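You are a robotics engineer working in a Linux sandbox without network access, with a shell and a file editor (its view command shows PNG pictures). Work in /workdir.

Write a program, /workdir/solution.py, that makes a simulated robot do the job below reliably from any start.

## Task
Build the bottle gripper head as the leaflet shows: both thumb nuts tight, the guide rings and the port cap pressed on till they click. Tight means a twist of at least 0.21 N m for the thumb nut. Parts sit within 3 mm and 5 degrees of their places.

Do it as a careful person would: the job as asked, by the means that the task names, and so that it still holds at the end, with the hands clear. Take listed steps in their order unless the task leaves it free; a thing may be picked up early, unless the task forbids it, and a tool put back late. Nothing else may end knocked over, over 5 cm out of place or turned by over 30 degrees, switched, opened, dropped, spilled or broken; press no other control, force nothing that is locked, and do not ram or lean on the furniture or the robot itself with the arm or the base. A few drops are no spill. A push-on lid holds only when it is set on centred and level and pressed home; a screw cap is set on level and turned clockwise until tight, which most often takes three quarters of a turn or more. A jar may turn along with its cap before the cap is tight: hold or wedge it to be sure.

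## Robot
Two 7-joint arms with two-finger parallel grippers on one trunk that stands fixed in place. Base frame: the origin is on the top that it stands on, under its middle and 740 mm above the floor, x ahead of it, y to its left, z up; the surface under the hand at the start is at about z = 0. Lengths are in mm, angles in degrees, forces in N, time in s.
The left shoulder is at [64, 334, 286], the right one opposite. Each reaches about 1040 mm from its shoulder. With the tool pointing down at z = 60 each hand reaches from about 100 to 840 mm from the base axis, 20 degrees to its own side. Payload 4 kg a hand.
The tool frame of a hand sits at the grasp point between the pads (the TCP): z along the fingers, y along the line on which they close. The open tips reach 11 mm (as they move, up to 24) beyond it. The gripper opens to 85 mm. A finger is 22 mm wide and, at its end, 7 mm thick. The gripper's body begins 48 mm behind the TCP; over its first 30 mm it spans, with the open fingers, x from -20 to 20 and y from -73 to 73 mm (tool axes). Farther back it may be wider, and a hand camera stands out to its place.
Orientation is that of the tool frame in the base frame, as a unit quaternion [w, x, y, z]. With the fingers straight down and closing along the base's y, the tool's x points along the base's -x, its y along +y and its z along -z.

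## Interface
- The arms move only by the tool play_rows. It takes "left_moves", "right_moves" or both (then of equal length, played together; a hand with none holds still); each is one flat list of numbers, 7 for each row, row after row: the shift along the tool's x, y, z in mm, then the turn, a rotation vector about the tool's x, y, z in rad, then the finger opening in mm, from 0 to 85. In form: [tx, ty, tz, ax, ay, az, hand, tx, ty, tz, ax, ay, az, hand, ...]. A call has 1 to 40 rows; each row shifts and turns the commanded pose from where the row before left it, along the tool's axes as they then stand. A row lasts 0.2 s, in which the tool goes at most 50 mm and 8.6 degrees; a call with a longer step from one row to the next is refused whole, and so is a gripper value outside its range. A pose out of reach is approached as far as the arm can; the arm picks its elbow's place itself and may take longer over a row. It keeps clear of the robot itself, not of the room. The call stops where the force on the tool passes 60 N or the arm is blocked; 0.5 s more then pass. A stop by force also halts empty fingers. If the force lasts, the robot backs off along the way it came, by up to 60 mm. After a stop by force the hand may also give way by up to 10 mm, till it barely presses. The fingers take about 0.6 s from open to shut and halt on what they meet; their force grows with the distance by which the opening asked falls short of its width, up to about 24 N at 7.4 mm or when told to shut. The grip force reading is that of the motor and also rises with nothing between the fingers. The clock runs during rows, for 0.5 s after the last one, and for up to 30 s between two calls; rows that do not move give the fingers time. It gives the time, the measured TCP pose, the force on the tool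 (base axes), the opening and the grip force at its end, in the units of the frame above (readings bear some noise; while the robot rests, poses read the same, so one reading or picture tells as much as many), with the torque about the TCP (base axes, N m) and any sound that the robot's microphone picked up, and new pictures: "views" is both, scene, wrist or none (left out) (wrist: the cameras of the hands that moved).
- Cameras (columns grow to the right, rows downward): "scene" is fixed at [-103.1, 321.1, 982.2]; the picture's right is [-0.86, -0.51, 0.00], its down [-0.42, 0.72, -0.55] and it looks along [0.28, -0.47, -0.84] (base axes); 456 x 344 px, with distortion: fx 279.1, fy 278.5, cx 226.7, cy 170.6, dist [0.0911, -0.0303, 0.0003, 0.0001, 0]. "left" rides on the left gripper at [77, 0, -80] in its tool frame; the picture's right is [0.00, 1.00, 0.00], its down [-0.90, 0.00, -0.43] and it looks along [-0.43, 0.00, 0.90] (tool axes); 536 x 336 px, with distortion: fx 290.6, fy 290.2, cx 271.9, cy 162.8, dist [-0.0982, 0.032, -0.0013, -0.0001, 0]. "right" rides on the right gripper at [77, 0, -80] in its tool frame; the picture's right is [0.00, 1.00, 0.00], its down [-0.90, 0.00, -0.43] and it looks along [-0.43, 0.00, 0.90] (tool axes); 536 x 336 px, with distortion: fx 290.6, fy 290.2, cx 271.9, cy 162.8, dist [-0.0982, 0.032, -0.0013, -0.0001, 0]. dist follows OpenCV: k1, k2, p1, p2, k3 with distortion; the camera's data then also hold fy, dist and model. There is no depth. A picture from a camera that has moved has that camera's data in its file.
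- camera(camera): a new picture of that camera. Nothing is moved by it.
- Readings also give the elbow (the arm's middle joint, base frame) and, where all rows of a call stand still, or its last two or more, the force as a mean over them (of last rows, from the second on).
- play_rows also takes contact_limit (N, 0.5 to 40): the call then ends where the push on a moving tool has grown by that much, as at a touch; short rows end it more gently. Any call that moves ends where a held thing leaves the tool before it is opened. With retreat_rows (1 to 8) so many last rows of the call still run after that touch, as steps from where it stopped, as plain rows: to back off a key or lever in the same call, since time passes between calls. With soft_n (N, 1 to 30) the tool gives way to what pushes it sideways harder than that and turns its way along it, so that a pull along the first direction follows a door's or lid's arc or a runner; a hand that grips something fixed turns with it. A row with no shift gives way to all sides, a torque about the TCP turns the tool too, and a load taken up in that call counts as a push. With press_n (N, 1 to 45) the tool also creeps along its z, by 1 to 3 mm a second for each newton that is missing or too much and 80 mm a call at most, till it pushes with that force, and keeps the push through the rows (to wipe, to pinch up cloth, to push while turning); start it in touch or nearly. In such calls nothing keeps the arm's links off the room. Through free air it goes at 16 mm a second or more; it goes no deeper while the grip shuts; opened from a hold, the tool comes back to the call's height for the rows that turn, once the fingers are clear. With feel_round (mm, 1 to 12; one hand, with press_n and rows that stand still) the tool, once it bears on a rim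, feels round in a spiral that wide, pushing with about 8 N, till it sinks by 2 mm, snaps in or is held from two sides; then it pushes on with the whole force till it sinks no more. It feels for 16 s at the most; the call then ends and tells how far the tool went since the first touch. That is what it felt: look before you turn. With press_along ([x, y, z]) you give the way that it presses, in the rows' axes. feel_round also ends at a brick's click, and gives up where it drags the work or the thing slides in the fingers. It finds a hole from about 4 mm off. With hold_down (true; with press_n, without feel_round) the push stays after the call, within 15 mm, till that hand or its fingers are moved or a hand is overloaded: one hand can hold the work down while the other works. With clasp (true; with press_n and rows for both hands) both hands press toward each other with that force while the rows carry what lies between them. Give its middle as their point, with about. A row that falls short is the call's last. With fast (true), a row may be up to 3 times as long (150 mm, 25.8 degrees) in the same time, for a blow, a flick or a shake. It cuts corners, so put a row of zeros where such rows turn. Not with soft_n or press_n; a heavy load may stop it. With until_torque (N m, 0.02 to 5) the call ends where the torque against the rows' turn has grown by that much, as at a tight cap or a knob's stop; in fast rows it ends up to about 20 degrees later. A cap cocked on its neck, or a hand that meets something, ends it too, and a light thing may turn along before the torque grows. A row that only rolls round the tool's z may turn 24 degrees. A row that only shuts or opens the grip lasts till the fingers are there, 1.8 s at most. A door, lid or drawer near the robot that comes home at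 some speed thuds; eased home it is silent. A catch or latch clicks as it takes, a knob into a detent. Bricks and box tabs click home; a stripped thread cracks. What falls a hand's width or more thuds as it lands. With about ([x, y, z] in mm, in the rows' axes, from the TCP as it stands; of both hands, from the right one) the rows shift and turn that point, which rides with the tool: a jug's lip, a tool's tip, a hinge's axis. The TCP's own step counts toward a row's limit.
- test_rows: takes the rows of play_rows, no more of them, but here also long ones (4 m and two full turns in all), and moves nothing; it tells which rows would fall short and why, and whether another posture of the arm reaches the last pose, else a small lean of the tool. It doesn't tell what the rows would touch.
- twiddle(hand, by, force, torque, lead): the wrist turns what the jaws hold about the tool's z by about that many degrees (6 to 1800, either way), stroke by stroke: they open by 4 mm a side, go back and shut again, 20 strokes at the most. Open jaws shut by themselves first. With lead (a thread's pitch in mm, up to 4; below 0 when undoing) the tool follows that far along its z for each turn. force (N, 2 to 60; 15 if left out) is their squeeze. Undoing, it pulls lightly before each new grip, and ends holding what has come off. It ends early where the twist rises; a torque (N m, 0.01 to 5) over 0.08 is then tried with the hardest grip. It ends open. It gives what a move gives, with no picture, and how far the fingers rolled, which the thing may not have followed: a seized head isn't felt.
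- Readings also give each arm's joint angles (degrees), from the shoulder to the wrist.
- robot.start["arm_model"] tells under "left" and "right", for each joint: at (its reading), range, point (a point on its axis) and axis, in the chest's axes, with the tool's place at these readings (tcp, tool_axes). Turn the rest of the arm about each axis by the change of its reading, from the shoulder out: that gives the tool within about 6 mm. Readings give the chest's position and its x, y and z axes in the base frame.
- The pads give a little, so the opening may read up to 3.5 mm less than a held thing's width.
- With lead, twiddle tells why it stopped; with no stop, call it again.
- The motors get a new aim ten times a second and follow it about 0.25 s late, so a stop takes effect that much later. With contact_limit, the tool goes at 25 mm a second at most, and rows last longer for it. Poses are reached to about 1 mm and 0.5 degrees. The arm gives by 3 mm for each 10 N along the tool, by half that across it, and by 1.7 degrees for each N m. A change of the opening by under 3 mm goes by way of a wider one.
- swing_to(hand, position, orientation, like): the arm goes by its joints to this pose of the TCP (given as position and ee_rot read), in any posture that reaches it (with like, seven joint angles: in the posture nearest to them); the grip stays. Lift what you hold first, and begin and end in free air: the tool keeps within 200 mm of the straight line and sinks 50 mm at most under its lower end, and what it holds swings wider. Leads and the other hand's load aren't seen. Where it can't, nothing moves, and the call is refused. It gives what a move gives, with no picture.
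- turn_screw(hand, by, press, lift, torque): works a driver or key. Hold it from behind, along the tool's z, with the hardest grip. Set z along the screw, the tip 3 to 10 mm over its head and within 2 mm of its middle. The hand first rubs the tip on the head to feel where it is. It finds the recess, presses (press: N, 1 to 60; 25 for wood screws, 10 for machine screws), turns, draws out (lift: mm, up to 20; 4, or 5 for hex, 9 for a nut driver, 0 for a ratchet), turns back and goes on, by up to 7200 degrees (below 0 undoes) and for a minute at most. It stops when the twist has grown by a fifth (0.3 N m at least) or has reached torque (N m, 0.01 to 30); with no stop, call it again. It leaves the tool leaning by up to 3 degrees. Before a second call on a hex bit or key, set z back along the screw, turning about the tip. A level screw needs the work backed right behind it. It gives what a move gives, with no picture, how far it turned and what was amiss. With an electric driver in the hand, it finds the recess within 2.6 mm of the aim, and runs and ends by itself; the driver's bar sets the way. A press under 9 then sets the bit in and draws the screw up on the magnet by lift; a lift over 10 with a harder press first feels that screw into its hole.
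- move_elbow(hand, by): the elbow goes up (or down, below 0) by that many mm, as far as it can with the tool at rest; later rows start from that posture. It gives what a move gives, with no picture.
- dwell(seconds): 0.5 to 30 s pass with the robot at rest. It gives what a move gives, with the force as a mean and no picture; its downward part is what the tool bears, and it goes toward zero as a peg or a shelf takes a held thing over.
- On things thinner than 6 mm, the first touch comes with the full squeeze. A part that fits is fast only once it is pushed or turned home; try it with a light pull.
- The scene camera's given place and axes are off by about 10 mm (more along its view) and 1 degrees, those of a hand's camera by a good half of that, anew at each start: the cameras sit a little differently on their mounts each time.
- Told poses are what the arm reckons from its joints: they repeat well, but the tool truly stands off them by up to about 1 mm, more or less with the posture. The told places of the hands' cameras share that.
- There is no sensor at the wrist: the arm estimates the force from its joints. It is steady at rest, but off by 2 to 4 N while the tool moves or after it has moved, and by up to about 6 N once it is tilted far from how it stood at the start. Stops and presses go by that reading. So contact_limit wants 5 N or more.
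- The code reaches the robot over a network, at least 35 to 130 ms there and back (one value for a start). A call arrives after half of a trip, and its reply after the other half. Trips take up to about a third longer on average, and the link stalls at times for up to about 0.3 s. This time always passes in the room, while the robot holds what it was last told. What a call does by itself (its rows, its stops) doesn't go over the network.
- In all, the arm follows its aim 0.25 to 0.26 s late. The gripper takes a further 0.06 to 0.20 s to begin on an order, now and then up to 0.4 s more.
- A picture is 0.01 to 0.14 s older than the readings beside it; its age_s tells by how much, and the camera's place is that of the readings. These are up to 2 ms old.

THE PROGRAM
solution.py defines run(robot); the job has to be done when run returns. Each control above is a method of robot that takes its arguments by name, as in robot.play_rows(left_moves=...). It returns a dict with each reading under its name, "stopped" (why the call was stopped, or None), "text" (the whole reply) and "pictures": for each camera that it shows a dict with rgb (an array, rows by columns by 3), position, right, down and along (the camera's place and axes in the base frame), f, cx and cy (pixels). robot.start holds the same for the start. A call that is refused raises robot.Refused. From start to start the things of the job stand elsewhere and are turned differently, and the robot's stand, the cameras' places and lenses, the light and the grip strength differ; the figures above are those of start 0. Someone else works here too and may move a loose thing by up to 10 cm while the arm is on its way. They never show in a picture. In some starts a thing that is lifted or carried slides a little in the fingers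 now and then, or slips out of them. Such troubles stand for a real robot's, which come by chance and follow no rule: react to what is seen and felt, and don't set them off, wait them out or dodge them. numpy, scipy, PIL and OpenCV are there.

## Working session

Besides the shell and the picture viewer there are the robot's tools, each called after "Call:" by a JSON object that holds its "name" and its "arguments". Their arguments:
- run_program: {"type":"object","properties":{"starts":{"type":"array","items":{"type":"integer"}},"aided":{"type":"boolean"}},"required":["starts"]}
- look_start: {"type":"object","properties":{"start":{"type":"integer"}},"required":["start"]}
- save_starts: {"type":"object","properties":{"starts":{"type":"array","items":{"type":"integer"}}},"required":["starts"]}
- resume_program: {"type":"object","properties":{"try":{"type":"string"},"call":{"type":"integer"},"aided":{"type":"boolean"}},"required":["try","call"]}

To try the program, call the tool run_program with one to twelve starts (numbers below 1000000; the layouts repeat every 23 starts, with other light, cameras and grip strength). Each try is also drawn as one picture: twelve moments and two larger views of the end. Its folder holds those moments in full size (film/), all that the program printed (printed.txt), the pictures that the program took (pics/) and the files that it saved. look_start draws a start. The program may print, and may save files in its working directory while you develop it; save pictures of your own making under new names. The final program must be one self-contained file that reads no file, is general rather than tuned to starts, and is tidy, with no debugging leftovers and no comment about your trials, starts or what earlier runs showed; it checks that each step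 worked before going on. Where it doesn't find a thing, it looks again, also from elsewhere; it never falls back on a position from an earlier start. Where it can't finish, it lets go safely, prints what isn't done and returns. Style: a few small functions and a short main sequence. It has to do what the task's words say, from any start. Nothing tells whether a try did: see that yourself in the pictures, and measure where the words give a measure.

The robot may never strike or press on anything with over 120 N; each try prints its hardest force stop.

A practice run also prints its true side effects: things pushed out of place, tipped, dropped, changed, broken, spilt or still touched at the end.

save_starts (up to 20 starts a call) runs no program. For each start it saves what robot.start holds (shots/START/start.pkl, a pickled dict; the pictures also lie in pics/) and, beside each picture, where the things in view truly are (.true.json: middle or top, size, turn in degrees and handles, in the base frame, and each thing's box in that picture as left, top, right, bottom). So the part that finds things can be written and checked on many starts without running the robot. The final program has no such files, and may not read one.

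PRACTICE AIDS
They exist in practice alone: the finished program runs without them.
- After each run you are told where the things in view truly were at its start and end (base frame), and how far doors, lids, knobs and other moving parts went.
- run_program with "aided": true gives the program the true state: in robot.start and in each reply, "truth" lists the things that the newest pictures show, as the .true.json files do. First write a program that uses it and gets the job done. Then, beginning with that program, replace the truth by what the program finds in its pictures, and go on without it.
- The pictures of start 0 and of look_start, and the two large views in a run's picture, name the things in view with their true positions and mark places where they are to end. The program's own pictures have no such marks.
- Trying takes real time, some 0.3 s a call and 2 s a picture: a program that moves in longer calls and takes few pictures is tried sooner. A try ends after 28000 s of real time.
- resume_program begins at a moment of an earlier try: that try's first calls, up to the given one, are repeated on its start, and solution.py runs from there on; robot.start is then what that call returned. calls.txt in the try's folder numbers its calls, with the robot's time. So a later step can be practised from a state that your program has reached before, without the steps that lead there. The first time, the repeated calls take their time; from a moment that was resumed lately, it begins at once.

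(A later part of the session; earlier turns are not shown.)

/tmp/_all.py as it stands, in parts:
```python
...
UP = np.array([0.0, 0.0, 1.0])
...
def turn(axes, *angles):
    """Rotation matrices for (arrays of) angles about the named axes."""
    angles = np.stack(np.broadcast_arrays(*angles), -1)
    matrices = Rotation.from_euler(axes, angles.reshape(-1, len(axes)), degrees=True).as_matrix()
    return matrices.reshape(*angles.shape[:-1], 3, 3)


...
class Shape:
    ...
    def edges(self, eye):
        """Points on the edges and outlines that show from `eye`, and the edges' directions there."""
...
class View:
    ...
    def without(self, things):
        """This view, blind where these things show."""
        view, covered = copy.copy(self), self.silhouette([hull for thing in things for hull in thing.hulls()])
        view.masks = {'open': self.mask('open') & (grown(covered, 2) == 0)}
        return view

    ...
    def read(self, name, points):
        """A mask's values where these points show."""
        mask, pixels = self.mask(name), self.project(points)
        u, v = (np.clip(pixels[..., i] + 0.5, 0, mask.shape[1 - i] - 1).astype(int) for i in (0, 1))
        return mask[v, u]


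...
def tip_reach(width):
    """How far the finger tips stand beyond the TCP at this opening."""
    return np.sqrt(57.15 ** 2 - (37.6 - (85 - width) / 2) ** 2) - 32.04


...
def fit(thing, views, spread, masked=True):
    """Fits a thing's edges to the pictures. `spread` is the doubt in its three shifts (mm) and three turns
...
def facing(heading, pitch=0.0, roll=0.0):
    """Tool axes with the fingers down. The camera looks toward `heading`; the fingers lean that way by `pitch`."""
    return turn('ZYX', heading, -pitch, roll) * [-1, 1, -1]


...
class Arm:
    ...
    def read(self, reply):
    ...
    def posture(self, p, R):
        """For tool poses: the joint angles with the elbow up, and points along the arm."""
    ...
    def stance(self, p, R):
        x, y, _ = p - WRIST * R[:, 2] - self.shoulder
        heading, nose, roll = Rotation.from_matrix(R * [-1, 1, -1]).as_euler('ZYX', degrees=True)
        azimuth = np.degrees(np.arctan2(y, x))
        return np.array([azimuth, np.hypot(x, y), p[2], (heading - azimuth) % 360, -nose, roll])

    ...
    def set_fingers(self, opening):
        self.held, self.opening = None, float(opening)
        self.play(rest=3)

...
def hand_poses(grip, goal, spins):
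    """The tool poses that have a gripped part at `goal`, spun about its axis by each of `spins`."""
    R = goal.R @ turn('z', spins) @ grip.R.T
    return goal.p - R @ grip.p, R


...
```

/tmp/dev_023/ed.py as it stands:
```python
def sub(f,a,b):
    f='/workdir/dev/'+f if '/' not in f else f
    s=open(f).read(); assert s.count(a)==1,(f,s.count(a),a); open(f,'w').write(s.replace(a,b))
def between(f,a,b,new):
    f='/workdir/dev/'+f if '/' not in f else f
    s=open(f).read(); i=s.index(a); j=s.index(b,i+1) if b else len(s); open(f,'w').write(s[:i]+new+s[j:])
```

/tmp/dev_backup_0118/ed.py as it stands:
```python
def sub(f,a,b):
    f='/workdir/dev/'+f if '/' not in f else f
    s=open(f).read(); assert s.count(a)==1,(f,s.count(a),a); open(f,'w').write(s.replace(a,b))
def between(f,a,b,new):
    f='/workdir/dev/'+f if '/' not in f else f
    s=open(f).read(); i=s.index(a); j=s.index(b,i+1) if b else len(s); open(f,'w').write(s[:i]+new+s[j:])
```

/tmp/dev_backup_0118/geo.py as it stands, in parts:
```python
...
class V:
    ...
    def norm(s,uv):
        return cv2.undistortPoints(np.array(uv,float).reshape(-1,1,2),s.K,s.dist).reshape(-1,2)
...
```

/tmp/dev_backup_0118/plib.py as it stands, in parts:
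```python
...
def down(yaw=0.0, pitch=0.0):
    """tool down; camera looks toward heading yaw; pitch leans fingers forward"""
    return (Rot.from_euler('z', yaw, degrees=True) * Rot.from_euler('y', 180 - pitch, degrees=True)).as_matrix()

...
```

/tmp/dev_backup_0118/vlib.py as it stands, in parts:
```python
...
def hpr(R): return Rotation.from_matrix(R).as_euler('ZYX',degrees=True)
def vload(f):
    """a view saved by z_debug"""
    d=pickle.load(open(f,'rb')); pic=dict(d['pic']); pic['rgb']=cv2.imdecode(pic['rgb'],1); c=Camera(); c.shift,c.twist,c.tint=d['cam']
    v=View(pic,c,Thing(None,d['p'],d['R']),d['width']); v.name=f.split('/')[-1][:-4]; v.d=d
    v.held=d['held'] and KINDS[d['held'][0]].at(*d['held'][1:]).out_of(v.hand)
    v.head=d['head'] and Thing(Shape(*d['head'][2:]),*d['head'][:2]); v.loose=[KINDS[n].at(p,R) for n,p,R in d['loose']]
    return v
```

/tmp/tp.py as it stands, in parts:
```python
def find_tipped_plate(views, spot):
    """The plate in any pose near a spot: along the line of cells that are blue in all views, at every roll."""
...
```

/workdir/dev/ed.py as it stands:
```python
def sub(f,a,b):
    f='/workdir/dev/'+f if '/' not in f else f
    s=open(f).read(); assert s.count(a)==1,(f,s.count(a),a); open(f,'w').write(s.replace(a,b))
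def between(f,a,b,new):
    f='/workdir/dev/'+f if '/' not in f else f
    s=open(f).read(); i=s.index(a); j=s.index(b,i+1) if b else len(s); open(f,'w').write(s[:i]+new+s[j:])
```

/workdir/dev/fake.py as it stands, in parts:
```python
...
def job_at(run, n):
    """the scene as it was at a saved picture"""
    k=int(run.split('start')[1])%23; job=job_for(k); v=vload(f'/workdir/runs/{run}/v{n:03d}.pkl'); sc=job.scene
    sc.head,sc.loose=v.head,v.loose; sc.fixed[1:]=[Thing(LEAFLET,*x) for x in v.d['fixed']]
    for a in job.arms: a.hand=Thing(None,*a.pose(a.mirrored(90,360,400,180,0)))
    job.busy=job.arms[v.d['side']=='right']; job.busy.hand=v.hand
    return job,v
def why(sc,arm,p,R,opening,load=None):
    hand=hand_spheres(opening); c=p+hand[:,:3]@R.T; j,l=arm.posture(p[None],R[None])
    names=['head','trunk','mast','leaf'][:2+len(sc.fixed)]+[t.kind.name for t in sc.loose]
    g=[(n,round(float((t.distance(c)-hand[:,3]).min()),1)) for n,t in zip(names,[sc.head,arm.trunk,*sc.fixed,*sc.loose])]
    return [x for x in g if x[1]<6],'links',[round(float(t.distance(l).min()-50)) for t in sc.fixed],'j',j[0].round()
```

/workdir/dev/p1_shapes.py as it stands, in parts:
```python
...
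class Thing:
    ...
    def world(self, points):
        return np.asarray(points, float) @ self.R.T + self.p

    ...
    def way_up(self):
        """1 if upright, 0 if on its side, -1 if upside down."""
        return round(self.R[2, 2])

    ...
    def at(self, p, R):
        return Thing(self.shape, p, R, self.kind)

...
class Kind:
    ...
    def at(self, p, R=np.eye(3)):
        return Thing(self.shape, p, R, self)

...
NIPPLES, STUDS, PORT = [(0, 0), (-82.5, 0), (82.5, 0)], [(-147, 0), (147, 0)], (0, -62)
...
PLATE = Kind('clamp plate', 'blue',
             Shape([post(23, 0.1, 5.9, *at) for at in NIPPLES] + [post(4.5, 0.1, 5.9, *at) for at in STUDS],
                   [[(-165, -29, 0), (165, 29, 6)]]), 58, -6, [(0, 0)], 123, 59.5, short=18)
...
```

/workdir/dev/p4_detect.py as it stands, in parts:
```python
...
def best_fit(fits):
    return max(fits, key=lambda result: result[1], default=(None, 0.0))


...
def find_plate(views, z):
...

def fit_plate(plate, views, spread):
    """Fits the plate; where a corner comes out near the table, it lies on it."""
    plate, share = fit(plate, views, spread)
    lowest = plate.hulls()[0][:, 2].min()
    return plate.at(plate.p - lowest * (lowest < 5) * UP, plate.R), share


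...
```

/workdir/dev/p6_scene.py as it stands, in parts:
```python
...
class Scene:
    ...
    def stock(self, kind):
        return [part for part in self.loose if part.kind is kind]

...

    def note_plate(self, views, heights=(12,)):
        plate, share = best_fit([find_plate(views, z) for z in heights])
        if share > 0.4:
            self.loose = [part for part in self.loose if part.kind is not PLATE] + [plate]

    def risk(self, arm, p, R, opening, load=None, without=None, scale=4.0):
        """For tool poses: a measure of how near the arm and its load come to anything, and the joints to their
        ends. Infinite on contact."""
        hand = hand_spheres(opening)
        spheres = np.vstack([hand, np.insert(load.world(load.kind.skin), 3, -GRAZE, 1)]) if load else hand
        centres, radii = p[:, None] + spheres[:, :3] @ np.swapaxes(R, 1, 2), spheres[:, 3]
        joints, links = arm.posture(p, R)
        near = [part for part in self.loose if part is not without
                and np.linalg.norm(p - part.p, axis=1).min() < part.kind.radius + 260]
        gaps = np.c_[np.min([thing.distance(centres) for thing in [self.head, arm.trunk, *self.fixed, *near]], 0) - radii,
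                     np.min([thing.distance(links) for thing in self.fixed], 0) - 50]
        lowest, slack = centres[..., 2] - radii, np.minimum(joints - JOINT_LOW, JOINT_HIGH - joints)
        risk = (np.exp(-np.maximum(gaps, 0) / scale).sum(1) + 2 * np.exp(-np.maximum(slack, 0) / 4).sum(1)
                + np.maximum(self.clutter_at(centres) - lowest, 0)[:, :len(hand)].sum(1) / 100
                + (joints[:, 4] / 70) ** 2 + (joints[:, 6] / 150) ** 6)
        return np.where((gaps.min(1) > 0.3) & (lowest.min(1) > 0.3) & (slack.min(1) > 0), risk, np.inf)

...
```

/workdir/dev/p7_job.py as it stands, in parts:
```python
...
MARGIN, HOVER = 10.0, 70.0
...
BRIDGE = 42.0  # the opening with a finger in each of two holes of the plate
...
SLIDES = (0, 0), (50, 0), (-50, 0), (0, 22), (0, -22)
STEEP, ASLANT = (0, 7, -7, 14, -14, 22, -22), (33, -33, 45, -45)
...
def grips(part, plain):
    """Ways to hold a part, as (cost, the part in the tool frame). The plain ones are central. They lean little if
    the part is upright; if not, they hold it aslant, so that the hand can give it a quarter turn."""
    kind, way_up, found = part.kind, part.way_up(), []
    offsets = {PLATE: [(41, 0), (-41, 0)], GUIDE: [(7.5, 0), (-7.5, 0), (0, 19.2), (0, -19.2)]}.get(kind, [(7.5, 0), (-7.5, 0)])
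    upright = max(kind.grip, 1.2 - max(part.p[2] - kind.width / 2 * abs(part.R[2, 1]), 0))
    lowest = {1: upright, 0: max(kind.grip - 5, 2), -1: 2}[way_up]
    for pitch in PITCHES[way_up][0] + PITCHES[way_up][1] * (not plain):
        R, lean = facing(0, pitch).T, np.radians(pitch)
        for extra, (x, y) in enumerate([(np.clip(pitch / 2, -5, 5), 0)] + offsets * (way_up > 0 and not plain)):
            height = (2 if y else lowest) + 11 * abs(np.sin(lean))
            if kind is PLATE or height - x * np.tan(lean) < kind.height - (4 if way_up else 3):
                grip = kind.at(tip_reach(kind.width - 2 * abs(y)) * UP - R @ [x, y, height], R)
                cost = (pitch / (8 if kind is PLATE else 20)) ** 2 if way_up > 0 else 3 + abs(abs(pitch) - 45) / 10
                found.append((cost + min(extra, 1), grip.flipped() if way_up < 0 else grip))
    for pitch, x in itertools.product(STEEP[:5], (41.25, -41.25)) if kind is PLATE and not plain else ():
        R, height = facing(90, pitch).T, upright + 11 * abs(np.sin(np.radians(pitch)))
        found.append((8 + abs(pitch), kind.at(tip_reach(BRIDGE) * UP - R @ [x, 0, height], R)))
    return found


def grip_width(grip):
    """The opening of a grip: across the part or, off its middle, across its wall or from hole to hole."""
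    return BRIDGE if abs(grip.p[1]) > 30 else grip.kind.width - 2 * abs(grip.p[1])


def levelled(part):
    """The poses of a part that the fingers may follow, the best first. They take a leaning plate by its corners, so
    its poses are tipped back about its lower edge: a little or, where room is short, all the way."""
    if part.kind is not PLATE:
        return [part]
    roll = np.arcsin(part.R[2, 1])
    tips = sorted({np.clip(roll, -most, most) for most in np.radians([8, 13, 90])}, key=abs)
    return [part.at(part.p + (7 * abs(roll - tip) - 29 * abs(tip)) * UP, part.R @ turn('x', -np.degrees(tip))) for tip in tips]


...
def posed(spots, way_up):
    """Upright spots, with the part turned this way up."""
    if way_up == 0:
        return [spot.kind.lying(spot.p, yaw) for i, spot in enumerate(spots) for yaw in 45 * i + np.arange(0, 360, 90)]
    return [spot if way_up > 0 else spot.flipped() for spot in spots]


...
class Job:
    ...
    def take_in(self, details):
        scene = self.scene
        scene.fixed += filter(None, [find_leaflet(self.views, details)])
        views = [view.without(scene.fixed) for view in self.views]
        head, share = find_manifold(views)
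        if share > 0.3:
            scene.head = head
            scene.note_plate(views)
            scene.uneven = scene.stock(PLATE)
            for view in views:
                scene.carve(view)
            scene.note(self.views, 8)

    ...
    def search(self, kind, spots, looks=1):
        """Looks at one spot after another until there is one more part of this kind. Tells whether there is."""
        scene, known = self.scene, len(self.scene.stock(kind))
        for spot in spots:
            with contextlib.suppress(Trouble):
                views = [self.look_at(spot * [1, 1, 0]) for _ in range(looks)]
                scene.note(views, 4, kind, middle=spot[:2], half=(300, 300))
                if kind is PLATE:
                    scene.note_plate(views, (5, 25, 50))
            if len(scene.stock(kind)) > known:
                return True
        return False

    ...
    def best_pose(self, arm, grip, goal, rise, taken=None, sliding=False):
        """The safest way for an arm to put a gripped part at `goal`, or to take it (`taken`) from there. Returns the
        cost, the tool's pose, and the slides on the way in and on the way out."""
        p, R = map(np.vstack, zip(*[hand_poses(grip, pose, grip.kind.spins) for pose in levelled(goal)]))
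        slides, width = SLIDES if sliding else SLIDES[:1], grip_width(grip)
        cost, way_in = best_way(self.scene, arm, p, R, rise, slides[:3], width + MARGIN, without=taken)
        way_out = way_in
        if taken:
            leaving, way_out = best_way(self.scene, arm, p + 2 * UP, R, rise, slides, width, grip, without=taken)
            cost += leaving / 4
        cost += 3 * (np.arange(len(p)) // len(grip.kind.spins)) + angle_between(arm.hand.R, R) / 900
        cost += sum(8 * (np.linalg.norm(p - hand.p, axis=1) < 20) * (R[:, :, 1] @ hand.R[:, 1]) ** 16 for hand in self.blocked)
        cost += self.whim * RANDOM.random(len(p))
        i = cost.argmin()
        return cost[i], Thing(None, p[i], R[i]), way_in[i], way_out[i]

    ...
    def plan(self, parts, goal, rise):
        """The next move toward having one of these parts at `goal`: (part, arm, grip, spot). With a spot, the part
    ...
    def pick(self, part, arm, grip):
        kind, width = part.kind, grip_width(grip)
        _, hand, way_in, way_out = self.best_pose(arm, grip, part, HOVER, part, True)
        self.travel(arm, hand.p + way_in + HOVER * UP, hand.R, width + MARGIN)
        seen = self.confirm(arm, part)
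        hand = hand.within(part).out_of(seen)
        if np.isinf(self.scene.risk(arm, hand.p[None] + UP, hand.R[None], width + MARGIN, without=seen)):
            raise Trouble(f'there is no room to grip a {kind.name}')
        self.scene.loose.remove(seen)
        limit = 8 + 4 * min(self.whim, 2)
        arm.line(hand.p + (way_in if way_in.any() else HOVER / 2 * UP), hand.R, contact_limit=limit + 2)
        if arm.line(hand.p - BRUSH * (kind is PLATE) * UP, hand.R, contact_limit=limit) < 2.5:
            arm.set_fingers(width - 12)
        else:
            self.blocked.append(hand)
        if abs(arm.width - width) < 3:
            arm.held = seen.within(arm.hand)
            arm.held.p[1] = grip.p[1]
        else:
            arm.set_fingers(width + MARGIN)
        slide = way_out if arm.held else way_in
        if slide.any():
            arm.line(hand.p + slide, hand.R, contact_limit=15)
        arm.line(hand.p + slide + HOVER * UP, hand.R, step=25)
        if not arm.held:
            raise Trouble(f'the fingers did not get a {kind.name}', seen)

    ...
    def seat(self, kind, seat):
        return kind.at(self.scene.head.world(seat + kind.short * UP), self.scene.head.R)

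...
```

View /workdir/view/a.png

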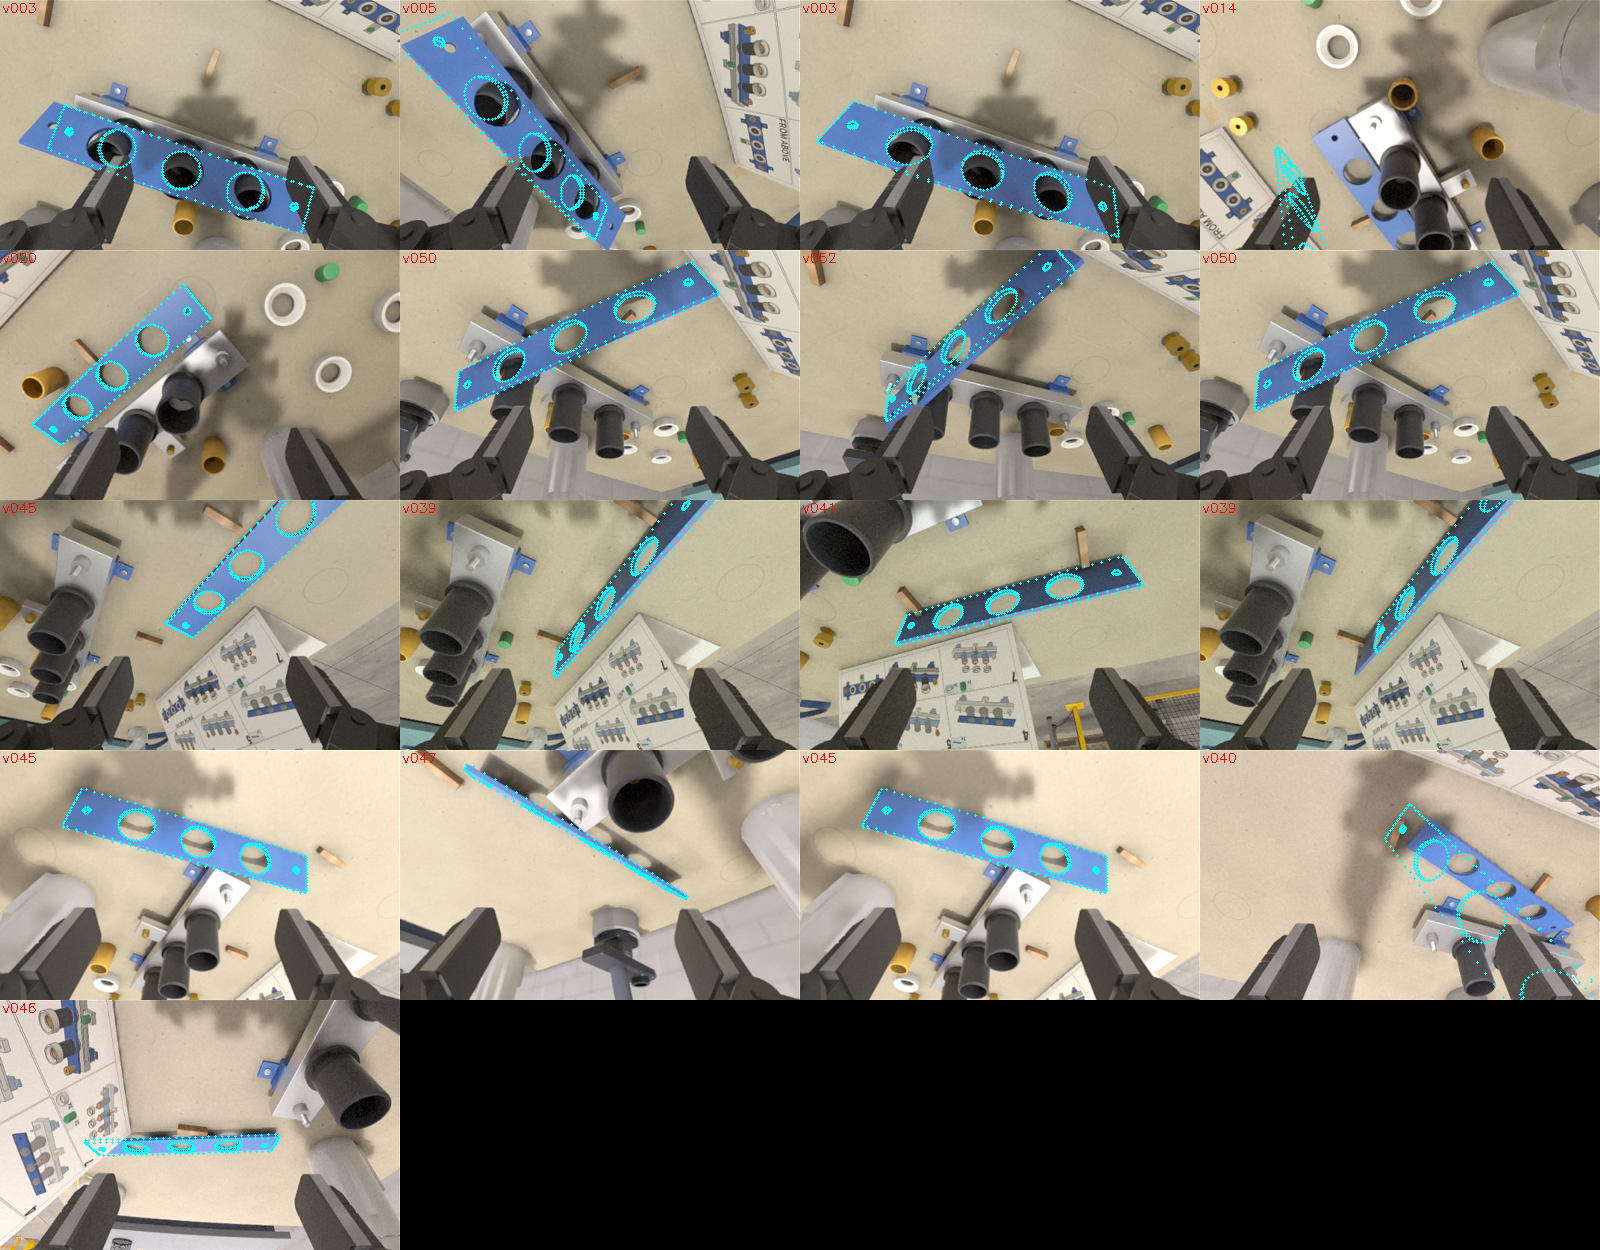

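```bash
cd /workdir; cp -r dev /tmp/dev_bak_042; python3 - <<'E'
exec(open('dev/ed.py').read())
sub('p1_shapes.py','''        """1 if upright, 0 if on its side, -1 if upside down."""
        return round(self.R[2, 2])''','''        """1 if upright, 0 if on its side (the plate: if it leans steeply), -1 if upside down."""
        return 0 if self.kind is PLATE and abs(self.R[2, 1]) > 0.5 else round(self.R[2, 2])''')
sub('p4_detect.py','''def fit_plate(plate, views, spread):''','''def find_tipped_plate(views, spot):
    """The plate in any pose near a spot: along the line of cells that are blue in all views, at every roll."""
    cells = spot + np.mgrid[-300:301:6, -300:301:6, 3:160:6].reshape(3, -1).T
    seen, blue = (sum(view.read(name, cells) for view in views) for name in ('open', 'blue'))
    cells = near = cells[(blue > 1) & (blue == seen)]
    for _ in range(4):
        if len(near) < 40:
            return None, 0.0
        middle, axis = np.median(near, 0), np.linalg.eigh(np.cov(near.T))[1][:, -1]
        near = cells[np.linalg.norm(np.cross(cells - middle, axis), axis=1) < 40]
    R = turn('ZY', *np.degrees([np.arctan2(axis[1], axis[0]), -np.arcsin(axis[2])]))
    rough = sorted((fit(PLATE.at(middle + along * axis, R @ turn('x', roll)), views, [8, 5, 5, 7, 2, 2])
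                    for along in range(-72, 73, 24) for roll in range(-80, 90, 20)), key=lambda result: -result[1])
    return best_fit([fit_plate(plate.at(plate.world([x, 0, 0]), plate.R), views, [3, 2, 2, 4, 1, 1])
                     for plate, _ in rough[:5] for x, _ in NIPPLES])


def fit_plate(plate, views, spread):''')
between('p6_scene.py','    def note_plate(','    def risk(','''    def note_plate(self, fits, least):
        plate, share = best_fit(fits)
        if share > least:
            self.loose = [part for part in self.loose if part.kind is not PLATE] + [plate]

''')
sub('p7_job.py','scene.note_plate(views)\n','scene.note_plate([find_plate(views, 12)], 0.4)\n')
sub('p7_job.py','''                    scene.note_plate(views, (5, 25, 50))''','''                    tipped = find_tipped_plate([view.without(scene.fixed) for view in self.views[-4:]], spot * [1, 1, 0])
                    scene.note_plate([tipped] + [find_plate(views, z) for z in (5, 25, 50)], 0.55)''')
sub('p7_job.py','''    kind, way_up, found = part.kind, part.way_up(), []
''','''    kind, way_up, found = part.kind, part.way_up(), []
    if kind is PLATE and way_up == 0:
        return list(pinches())
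''')
between('p7_job.py','def grip_width(grip):','def levelled(part):','''def pinches():
    """Ways to hold the plate across its thickness, by its upper edge."""
    for pitch, x, side in itertools.product(STEEP, (0, 41, -41), (1, -1)):
        R = facing(0, pitch).T @ turn('x', 90 * side)
        yield (pitch / 10) ** 2 + abs(x) / 41, PLATE.at(tip_reach(PLATE.height) * UP - R @ [x, 11 * side, 3], R)


def grip_width(grip):
    """The opening of a grip: across the part or, off its middle, across its wall or from hole to hole."""
    if abs(grip.R[1, 2]) > 0.7:
        return grip.kind.height
    return BRIDGE if abs(grip.p[1]) > 30 else grip.kind.width - 2 * abs(grip.p[1])


''')
sub('p7_job.py','''    if part.kind is not PLATE:
        return [part]
    roll =''','''    if part.kind is not PLATE or part.way_up() == 0:
        return [part]
    roll =''')
sub('p7_job.py','''    """Upright spots, with the part turned this way up."""
''','''    """Upright spots, with the part turned this way up. The plate is to lean so that it falls flat."""
    if way_up == 0 and spots and spots[0].kind is PLATE:
        return [spot.at(spot.p + 22 * UP, spot.R @ turn('x', roll)) for spot in spots for roll in (50, -50)]
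''')
sub('p7_job.py','''        slides, width = SLIDES if sliding else SLIDES[:1], grip_width(grip)
''','''        width = grip_width(grip)
        pinch = width == PLATE.height
        slides = SLIDES if sliding and not pinch else SLIDES[:1]
''')
sub('p7_job.py','''        if taken:
            leaving,''','''        if pinch:
            way_in = -25 * R[:, :, 2]
        elif taken:
            leaving,''')
sub('p7_job.py','arm.set_fingers(width - 12)','arm.set_fingers(max(width - 12, 0))')
E
grep -n "note_plate" dev/*.py | grep -v "^dev/p[0-9]"; cat dev/dry.py; cat > /tmp/t32.py <<'E'
import warnings; warnings.filterwarnings('ignore')
exec(open('dev/vlib.py').read()); exec(open('dev/fake.py').read())
for r,k,g,spot in [('041_start106',106,(3,4,5,6),(354,-200,0)),('039_start106',106,(50,51,52,53),(354,-200,0)),('035_start75',75,(39,40,41,42),(418,-160,0)),('033_start52',52,(45,46,47,48),(250,-130,0))]:
    job,v=job_at(r,g[-1]); sc=job.scene
    vs=[vload(f'runs/{r}/v{n:03d}.pkl').without(sc.fixed) for n in g]
    t=time.time(); res=find_tipped_plate(vs,np.array(spot,float)); sc.note_plate([res],.55); print(r,res[0].middle(),hpr(res[0].R),res[1],'%.0fs'%(time.time()-t))
    t=time.time()
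    try:
        part,arm,grip,spot=job.plan(sc.stock(PLATE),job.seat(PLATE,PLATE.seats[0]),100)
        c,hand,wi,wo=job.best_pose(arm,grip,part,HOVER,part,True)
        print('   ',part.kind.name,arm.side,grip.p,hpr(grip.R),'spot',spot.p,hpr(spot.R),'cost',c,hand.p,arm.stance(hand.p,hand.R),wi,wo,arm.posture(hand.p[None],hand.R[None])[0][0].round(),'%.0fs'%(time.time()-t))
    except Trouble as e: print('   ',e)
E
python3 /tmp/t32.py
```

```text
exec(open('dev/vlib.py').read()); exec(open('dev/fake.py').read())
import re
def gname(g):
    pitch=round(np.degrees(np.arcsin(g.R.T[0,2]))); x,y,_=g.R.T@(tip_reach(grip_width(g))*UP-g.p)
    return f'{pitch or ""}'+('' if abs(x)<5.1 else 'x')+('' if abs(y)<1 else 'w')
def dry(job,kind,seat,out):
    sc=job.scene; s=kind.name.split()[0][:3]
    def go(arm,p,R):
        if job.busy is not arm:
            b=job.busy; q=b.pose(b.mirrored(90,360,400,180,0)); sc.route(b,*q); b.hand=Thing(None,*q); job.busy=arm
        try: sc.route(arm,p,R)
        except Trouble: out.append(f'NOWAY{arm.stance(arm.hand.p,arm.hand.R).round()}->{arm.stance(p,R).round()}')
        arm.hand=Thing(None,p,R)
    try:
        for leg in range(4):
            rise=kind.entry-seat[2]-kind.short+55
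            part,arm,grip,spot=job.plan(sc.stock(kind),job.seat(kind,seat),rise)
            c,h,wi,wo=job.best_pose(arm,grip,part,HOVER,part,True); arm.width=grip_width(grip)+10; go(arm,h.p+wi+HOVER*UP,h.R); arm.hand=Thing(None,h.p+wo+HOVER*UP,h.R)
            roll=' roll %.0f tips %.1f'%(np.degrees(np.arcsin(h.R[2,1])),min(h.world([0,s*36,tip_reach(58)])[2] for s in (1,-1)))*(kind is PLATE) if kind is PLATE else ''; sc.loose.remove(part); arm.held=grip; arm.opening=0; arm.width=grip_width(grip)
            c2,h,*_=job.best_pose(arm,grip,above(spot) if spot else job.seat(kind,seat),HOVER if spot else rise); go(arm,h.p+(HOVER if spot else rise)*UP,h.R); arm.held=None
            s+=f':{arm.side[0]}{gname(grip)}{"i" if wi.any() else ""}{"o" if wo.any() else ""}({c:.0f},{c2:.0f}){roll}'
            if spot is None: break
            sc.loose.append(spot)
    except Trouble as e: s+=':'+str(e); job.busy.held=None
    return s
if __name__=='__main__' and len(sys.argv)>1:
  for k in map(int,sys.argv[1:]):
    job=job_for(k); sc=job.scene; out=[]; t0=time.time()
    for o in TRUTH[str(k)]:
        if o['name'] in KINDS and not any(np.hypot(*(p.p[:2]-o['centre'][:2]))<10 for p in sc.loose): sc.loose.append(KINDS[o['name']].at([*o['centre'][:2],0]))
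    for kind in (RING,BELL,PLATE,NUT,LINER,GUIDE,CAP)[:int(os.environ.get('N',7))]:
        for seat in kind.seats:
            s=dry(job,kind,seat,out)
            sc.head.shape=sc.head.shape.plus(kind.shape,seat)
            if not re.fullmatch(r'\w+:[lr]-?(7|14|22)?\([012],[012]\)',s) or kind is PLATE: out.append(s)
    print(k,'%.0fs'%(time.time()-t0),' '.join(out),flush=True)
041_start106 [ 276.16 -199.82  114.65] [90.06  0.15 55.14] 0.87202567 9s
    clamp plate left [41.    3.   36.08] [180.   0. -90.] spot [240. 120.  22.] [ 45.   0. -50.] cost 1.4142044523717427 [ 255.49 -158.76  144.14] [-87.86 488.61 144.14 177.92  -0.15 -34.86] [-14.29   0.04  20.51] [0. 0. 0.] [ 88.  38.   0.  95.  45.  54. -28.] 5s
039_start106 [ 361.51 -134.9    59.19] [151.9  -10.83  74.  ] 0.80501175 8s
    clamp plate left [ 0.    3.   36.08] [180.   0. -90.] spot [240. 120.  22.] [ 45.   0. -50.] cost 0.22827948140236634 [ 362.57 -146.74   93.25] [-61.68 657.12  93.25 213.59  10.83 -16.  ] [ 0.74 -8.21 23.6 ] [0. 0. 0.] [ 62.  60.   0.  51.   7.  87. -34.] 7s
035_start75 [ 421.5  -159.13   29.59] [-91.57   0.2  -90.2 ] 0.88063955 10s
    clamp plate right [ 0.   -3.   36.08] [-180.    0.   90.] spot [240.   0.  22.] [45.  0. 50.] cost 0.8003253880900081 [ 421.62 -159.26   65.67] [ 25.06 400.4   65.67 243.36  -0.2   -0.2 ] [ 0.09 -0.09 25.  ] [0. 0. 0.] [ 25.  33.   0. 114.  -0.  33.  64.] 7s
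033_start52 [ 201.41 -120.     24.97] [-167.03    0.07   52.27] 0.806889 9s
    a clamp plate cannot be gripped where it is
```

```bash
cd /workdir; cat > /tmp/t33.py <<'E'
import warnings; warnings.filterwarnings('ignore')
exec(open('dev/vlib.py').read()); exec(open('dev/fake.py').read())
job,v=job_at('033_start52',48); sc=job.scene
sc.loose=[t for t in sc.loose if t.kind is not PLATE]; pl=PLATE.at([0,0,0],turn('ZYX',-167,0,52.3)); pl.p=np.array([201.4,-120,25])-pl.middle()
print(sc.head.p,hpr(sc.head.R))
for x in (0,41,-41,82,-82):
  for pitch in (0,22,-22):
    R = facing(0, pitch).T @ turn('x', 90); g=PLATE.at(tip_reach(6) * UP - R @ [x, 11, 3], R)
    p,Q=hand_poses(g,pl,[0]); print(x,pitch,p[0].round(),[why(sc,a,p[0],Q[0],16) for a in job.arms])
E
python3 /tmp/t33.py
```

```text
[ 264.48 -300.21    0.  ] [-89.9   0.    0. ]
0 0 [ 206. -141.   54.] [([('head', -13.3)], 'links', [39, 213], 'j', array([ 74.,  70.,   0.,  44.,   2., 103., -87.])), ([('head', -13.3)], 'links', [225, 159], 'j', array([  1.,  42.,   0., 155.,  79., -38., -62.]))]
0 22 [ 215. -138.   52.] [([('head', -29.5)], 'links', [48, 107], 'j', array([ 63.,  73.,   0.,  42., -14., 106., -83.])), ([('head', -29.5)], 'links', [197, 79], 'j', array([  9.,  43.,   0., 133., -49.,  45.,  59.]))]
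0 -22 [ 197. -143.   52.] [([('head', 0.2), ('trunk', -58.9)], 'links', [75, 323], 'j', array([ 85.,  70.,   0.,  48.,  18., 101., -93.])), ([('head', 0.2), ('trunk', -45.9)], 'links', [249, 109], 'j', array([  -9.,   96.,    0.,  180.,   43., -102.,   21.]))]
41 0 [ 166. -151.   54.] [([('head', -15.6)], 'links', [33, 248], 'j', array([ 77.,  70.,   0.,  44.,  -0., 103., -90.])), ([('head', -15.6)], 'links', [233, 139], 'j', array([ -2.,  48.,   0., 163.,  64., -41., -39.]))]
41 22 [ 175. -148.   52.] [([('head', -22.4)], 'links', [34, 142], 'j', array([ 67.,  71.,   0.,  46., -16., 103., -85.])), ([('head', -22.4)], 'links', [197, 107], 'j', array([  8.,  43.,   0., 140., -54.,  41.,  68.]))]
41 -22 [ 157. -152.   52.] [([('trunk', -92.8)], 'links', [70, 357], 'j', array([ 88.,  71.,   0.,  45.,  15., 103., -95.])), ([('trunk', -79.8)], 'links', [308, 101], 'j', array([-39., 102.,   0., 180.,  40., -87.,  48.]))]
-41 0 [ 246. -132.   54.] [([('head', -31.5)], 'links', [59, 178], 'j', array([ 71.,  71.,   0.,  42.,   4., 104., -84.])), ([('head', -31.5)], 'links', [215, 140], 'j', array([  3.,  40.,   0., 148., -90.,  37., 102.]))]
-41 22 [ 255. -129.   52.] [([('head', -11.6)], 'links', [62, 72], 'j', array([ 60.,  75.,   0.,  37., -12., 109., -80.])), ([('head', -11.6)], 'links', [201, 52], 'j', array([  9.,  44.,   0., 125., -45.,  50.,  53.]))]
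-41 -22 [ 237. -133.   52.] [([('head', -10.7), ('trunk', -19.7)], 'links', [68, 288], 'j', array([ 81.,  70.,   0.,  50.,  20.,  99., -90.])), ([('head', -10.7), ('trunk', -6.7)], 'links', [231, 88], 'j', array([  -0.,   94.,    0.,  180.,   42., -106.,   13.]))]
82 0 [ 126. -160.   54.] [([('head', 2.4), ('trunk', -19.9)], 'links', [75, 283], 'j', array([ 81.,  70.,   0.,  44.,  -2., 104., -94.])), ([('head', 2.4), ('trunk', -6.9)], 'links', [246, 93], 'j', array([ -8.,  70.,   0., 175.,  42., -59.,   0.]))]
82 22 [ 135. -157.   52.] [([('head', -23.0)], 'links', [61, 178], 'j', array([ 70.,  70.,   0.,  48., -18., 101., -88.])), ([('head', -23.0)], 'links', [200, 133], 'j', array([  7.,  44.,   0., 148., -63.,  36.,  80.]))]
82 -22 [ 117. -161.   52.] [([('trunk', -115.5)], 'links', [49, 364], 'j', array([ 91.,  73.,   0.,  41.,  13., 106., -98.])), ([('trunk', -102.5)], 'links', [337, 448], 'j', array([-120.,  101.,    0.,  180.,   -8.,  -59.,  127.]))]
-82 0 [ 286. -123.   54.] [([('head', -14.7)], 'links', [33, 143], 'j', array([ 67.,  72.,   0.,  40.,   6., 105., -81.])), ([('head', -14.7)], 'links', [208, 113], 'j', array([  5.,  39.,   0., 140., -81.,  38.,  89.]))]
-82 22 [ 295. -120.   52.] [([('head', -6.8)], 'links', [75, 37], 'j', array([ 57.,  78.,   0.,  30., -10., 114., -78.])), ([('head', -6.8)], 'links', [200, 50], 'j', array([ 10.,  46.,   0., 117., -42.,  54.,  47.]))]
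-82 -22 [ 277. -124.   52.] [([('head', -30.0)], 'links', [30, 252], 'j', array([ 78.,  69.,   0.,  50.,  22.,  98., -87.])), ([('head', -30.0)], 'links', [214, 110], 'j', array([  3.,  58.,   0., 165.,  42., -69., -23.]))]
```

```bash
cd /workdir; python3 - <<'E'
exec(open('dev/ed.py').read())
sub('p7_job.py','return list(pinches())','return pinches() + bridges(-10, (0, 14, -14, 28, -28))')
between('p7_job.py','    for pitch, x in itertools.product(STEEP[:5]','def grip_width(grip):','''    return found + bridges(upright, STEEP[:5]) * (kind is PLATE and not plain)


def bridges(lowest, pitches):
    """Ways to hold the plate with a finger in each of two holes."""
    found = []
    for pitch, x in itertools.product(pitches, (41.25, -41.25)):
        R, height = facing(90, pitch).T, lowest + 11 * abs(np.sin(np.radians(pitch)))
        found.append((8 + abs(pitch), PLATE.at(tip_reach(BRIDGE) * UP - R @ [x, 0, height], R)))
    return found


def pinches():
    """Ways to hold the plate across its thickness, at one of its long edges."""
    found = []
    for pitch, x, side in itertools.product(STEEP, (0, 41, -41), (1, -1)):
        R = facing(0, pitch).T @ turn('x', 90 * side)
        found.append(((pitch / 10) ** 2 + abs(x) / 41, PLATE.at(tip_reach(PLATE.height) * UP - R @ [x, 11 * side, 3], R)))
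    return found


''')
sub('p7_job.py','''        width = grip_width(grip)
        pinch = width == PLATE.height
        slides = SLIDES if sliding and not pinch else SLIDES[:1]
''','''        steep = goal.kind is PLATE and goal.way_up() == 0
        slides, width = SLIDES if sliding and not steep else SLIDES[:1], grip_width(grip)
''')
sub('p7_job.py','        if pinch:\n','        if steep:\n')
E
python3 /tmp/t32.py; grep -n "def best_pose" -A22 dev/p7_job.py
```

```text
041_start106 [ 276.16 -199.82  114.65] [90.06  0.15 55.14] 0.87202567 11s
    clamp plate left [41.    3.   36.08] [180.   0. -90.] spot [240. 120.  22.] [ 45.   0. -50.] cost 1.4142044523717427 [ 255.49 -158.76  144.14] [-87.86 488.61 144.14 177.92  -0.15 -34.86] [-14.29   0.04  20.51] [0. 0. 0.] [ 88.  38.   0.  95.  45.  54. -28.] 7s
039_start106 [ 361.49 -134.9    59.23] [151.9  -10.84  74.  ] 0.8020481 9s
    clamp plate left [ -0.   -41.25  12.8 ] [-90.   0. 180.] spot [480. 160.   0.] [135.   0.   0.] cost 7.353480784426891 [ 330.63 -107.75   69.64] [-23.23 462.67  69.64 118.39 -70.76  34.8 ] [12.46 20.59  6.77] [0. 0. 0.] [ 23.  66.   0. 100. -78.  77. 154.] 9s
035_start75 [ 421.49 -159.17   29.58] [-91.58   0.2  -90.22] 0.8803148 9s
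    clamp plate right [ 0.   -3.   36.08] [-180.    0.   90.] spot [240.   0.  22.] [45.  0. 50.] cost 0.8010582768660758 [ 421.63 -159.3    65.66] [ 25.06 400.47  65.66 243.37  -0.2   -0.22] [ 0.09 -0.09 25.  ] [0. 0. 0.] [ 25.  33.   0. 114.  -1.  33.  64.] 9s
033_start52 [ 201.4  -120.     24.97] [-167.03    0.07   52.25] 0.8111108 10s
    clamp plate right [ -0.   -41.25  12.8 ] [-90.   0. 180.] spot [360.  80.   0.] [0. 0. 0.] cost 0.43311280287008813 [ 239.85 -103.19   31.02] [ 75.02 481.99  31.02 207.86  52.25   0.12] [-4.46 19.26 15.31] [0. 0. 0.] [75. 58.  0. 99. 23. 73. 11.] 6s
228:    def best_pose(self, arm, grip, goal, rise, taken=None, sliding=False):
229-        """The safest way for an arm to put a gripped part at `goal`, or to take it (`taken`) from there. Returns the
230-        cost, the tool's pose, and the slides on the way in and on the way out."""
231-        p, R = map(np.vstack, zip(*[hand_poses(grip, pose, grip.kind.spins) for pose in levelled(goal)]))
232-        steep = goal.kind is PLATE and goal.way_up() == 0
233-        slides, width = SLIDES if sliding and not steep else SLIDES[:1], grip_width(grip)
234-        cost, way_in = best_way(self.scene, arm, p, R, rise, slides[:3], width + MARGIN, without=taken)
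235-        way_out = way_in
236-        if steep:
237-            way_in = -25 * R[:, :, 2]
238-        elif taken:
239-            leaving, way_out = best_way(self.scene, arm, p + 2 * UP, R, rise, slides, width, grip, without=taken)
240-            cost += leaving / 4
241-        cost += 3 * (np.arange(len(p)) // len(grip.kind.spins)) + angle_between(arm.hand.R, R) / 900
242-        cost += sum(8 * (np.linalg.norm(p - hand.p, axis=1) < 20) * (R[:, :, 1] @ hand.R[:, 1]) ** 16 for hand in self.blocked)
243-        cost += self.whim * RANDOM.random(len(p))
244-        i = cost.argmin()
245-        return cost[i], Thing(None, p[i], R[i]), way_in[i], way_out[i]
246-
247-    def costs(self, choices, *goal):
248-        """For each arm and grip, the cost of its best pose."""
249-        return np.array([[cost / 2 + self.best_pose(arm, grip, *goal)[0] + 0.2 * (arm is not self.busy)
250-                          for cost, grip in choices] for arm in self.arms]) + self.whim * RANDOM.random(len(choices))
```

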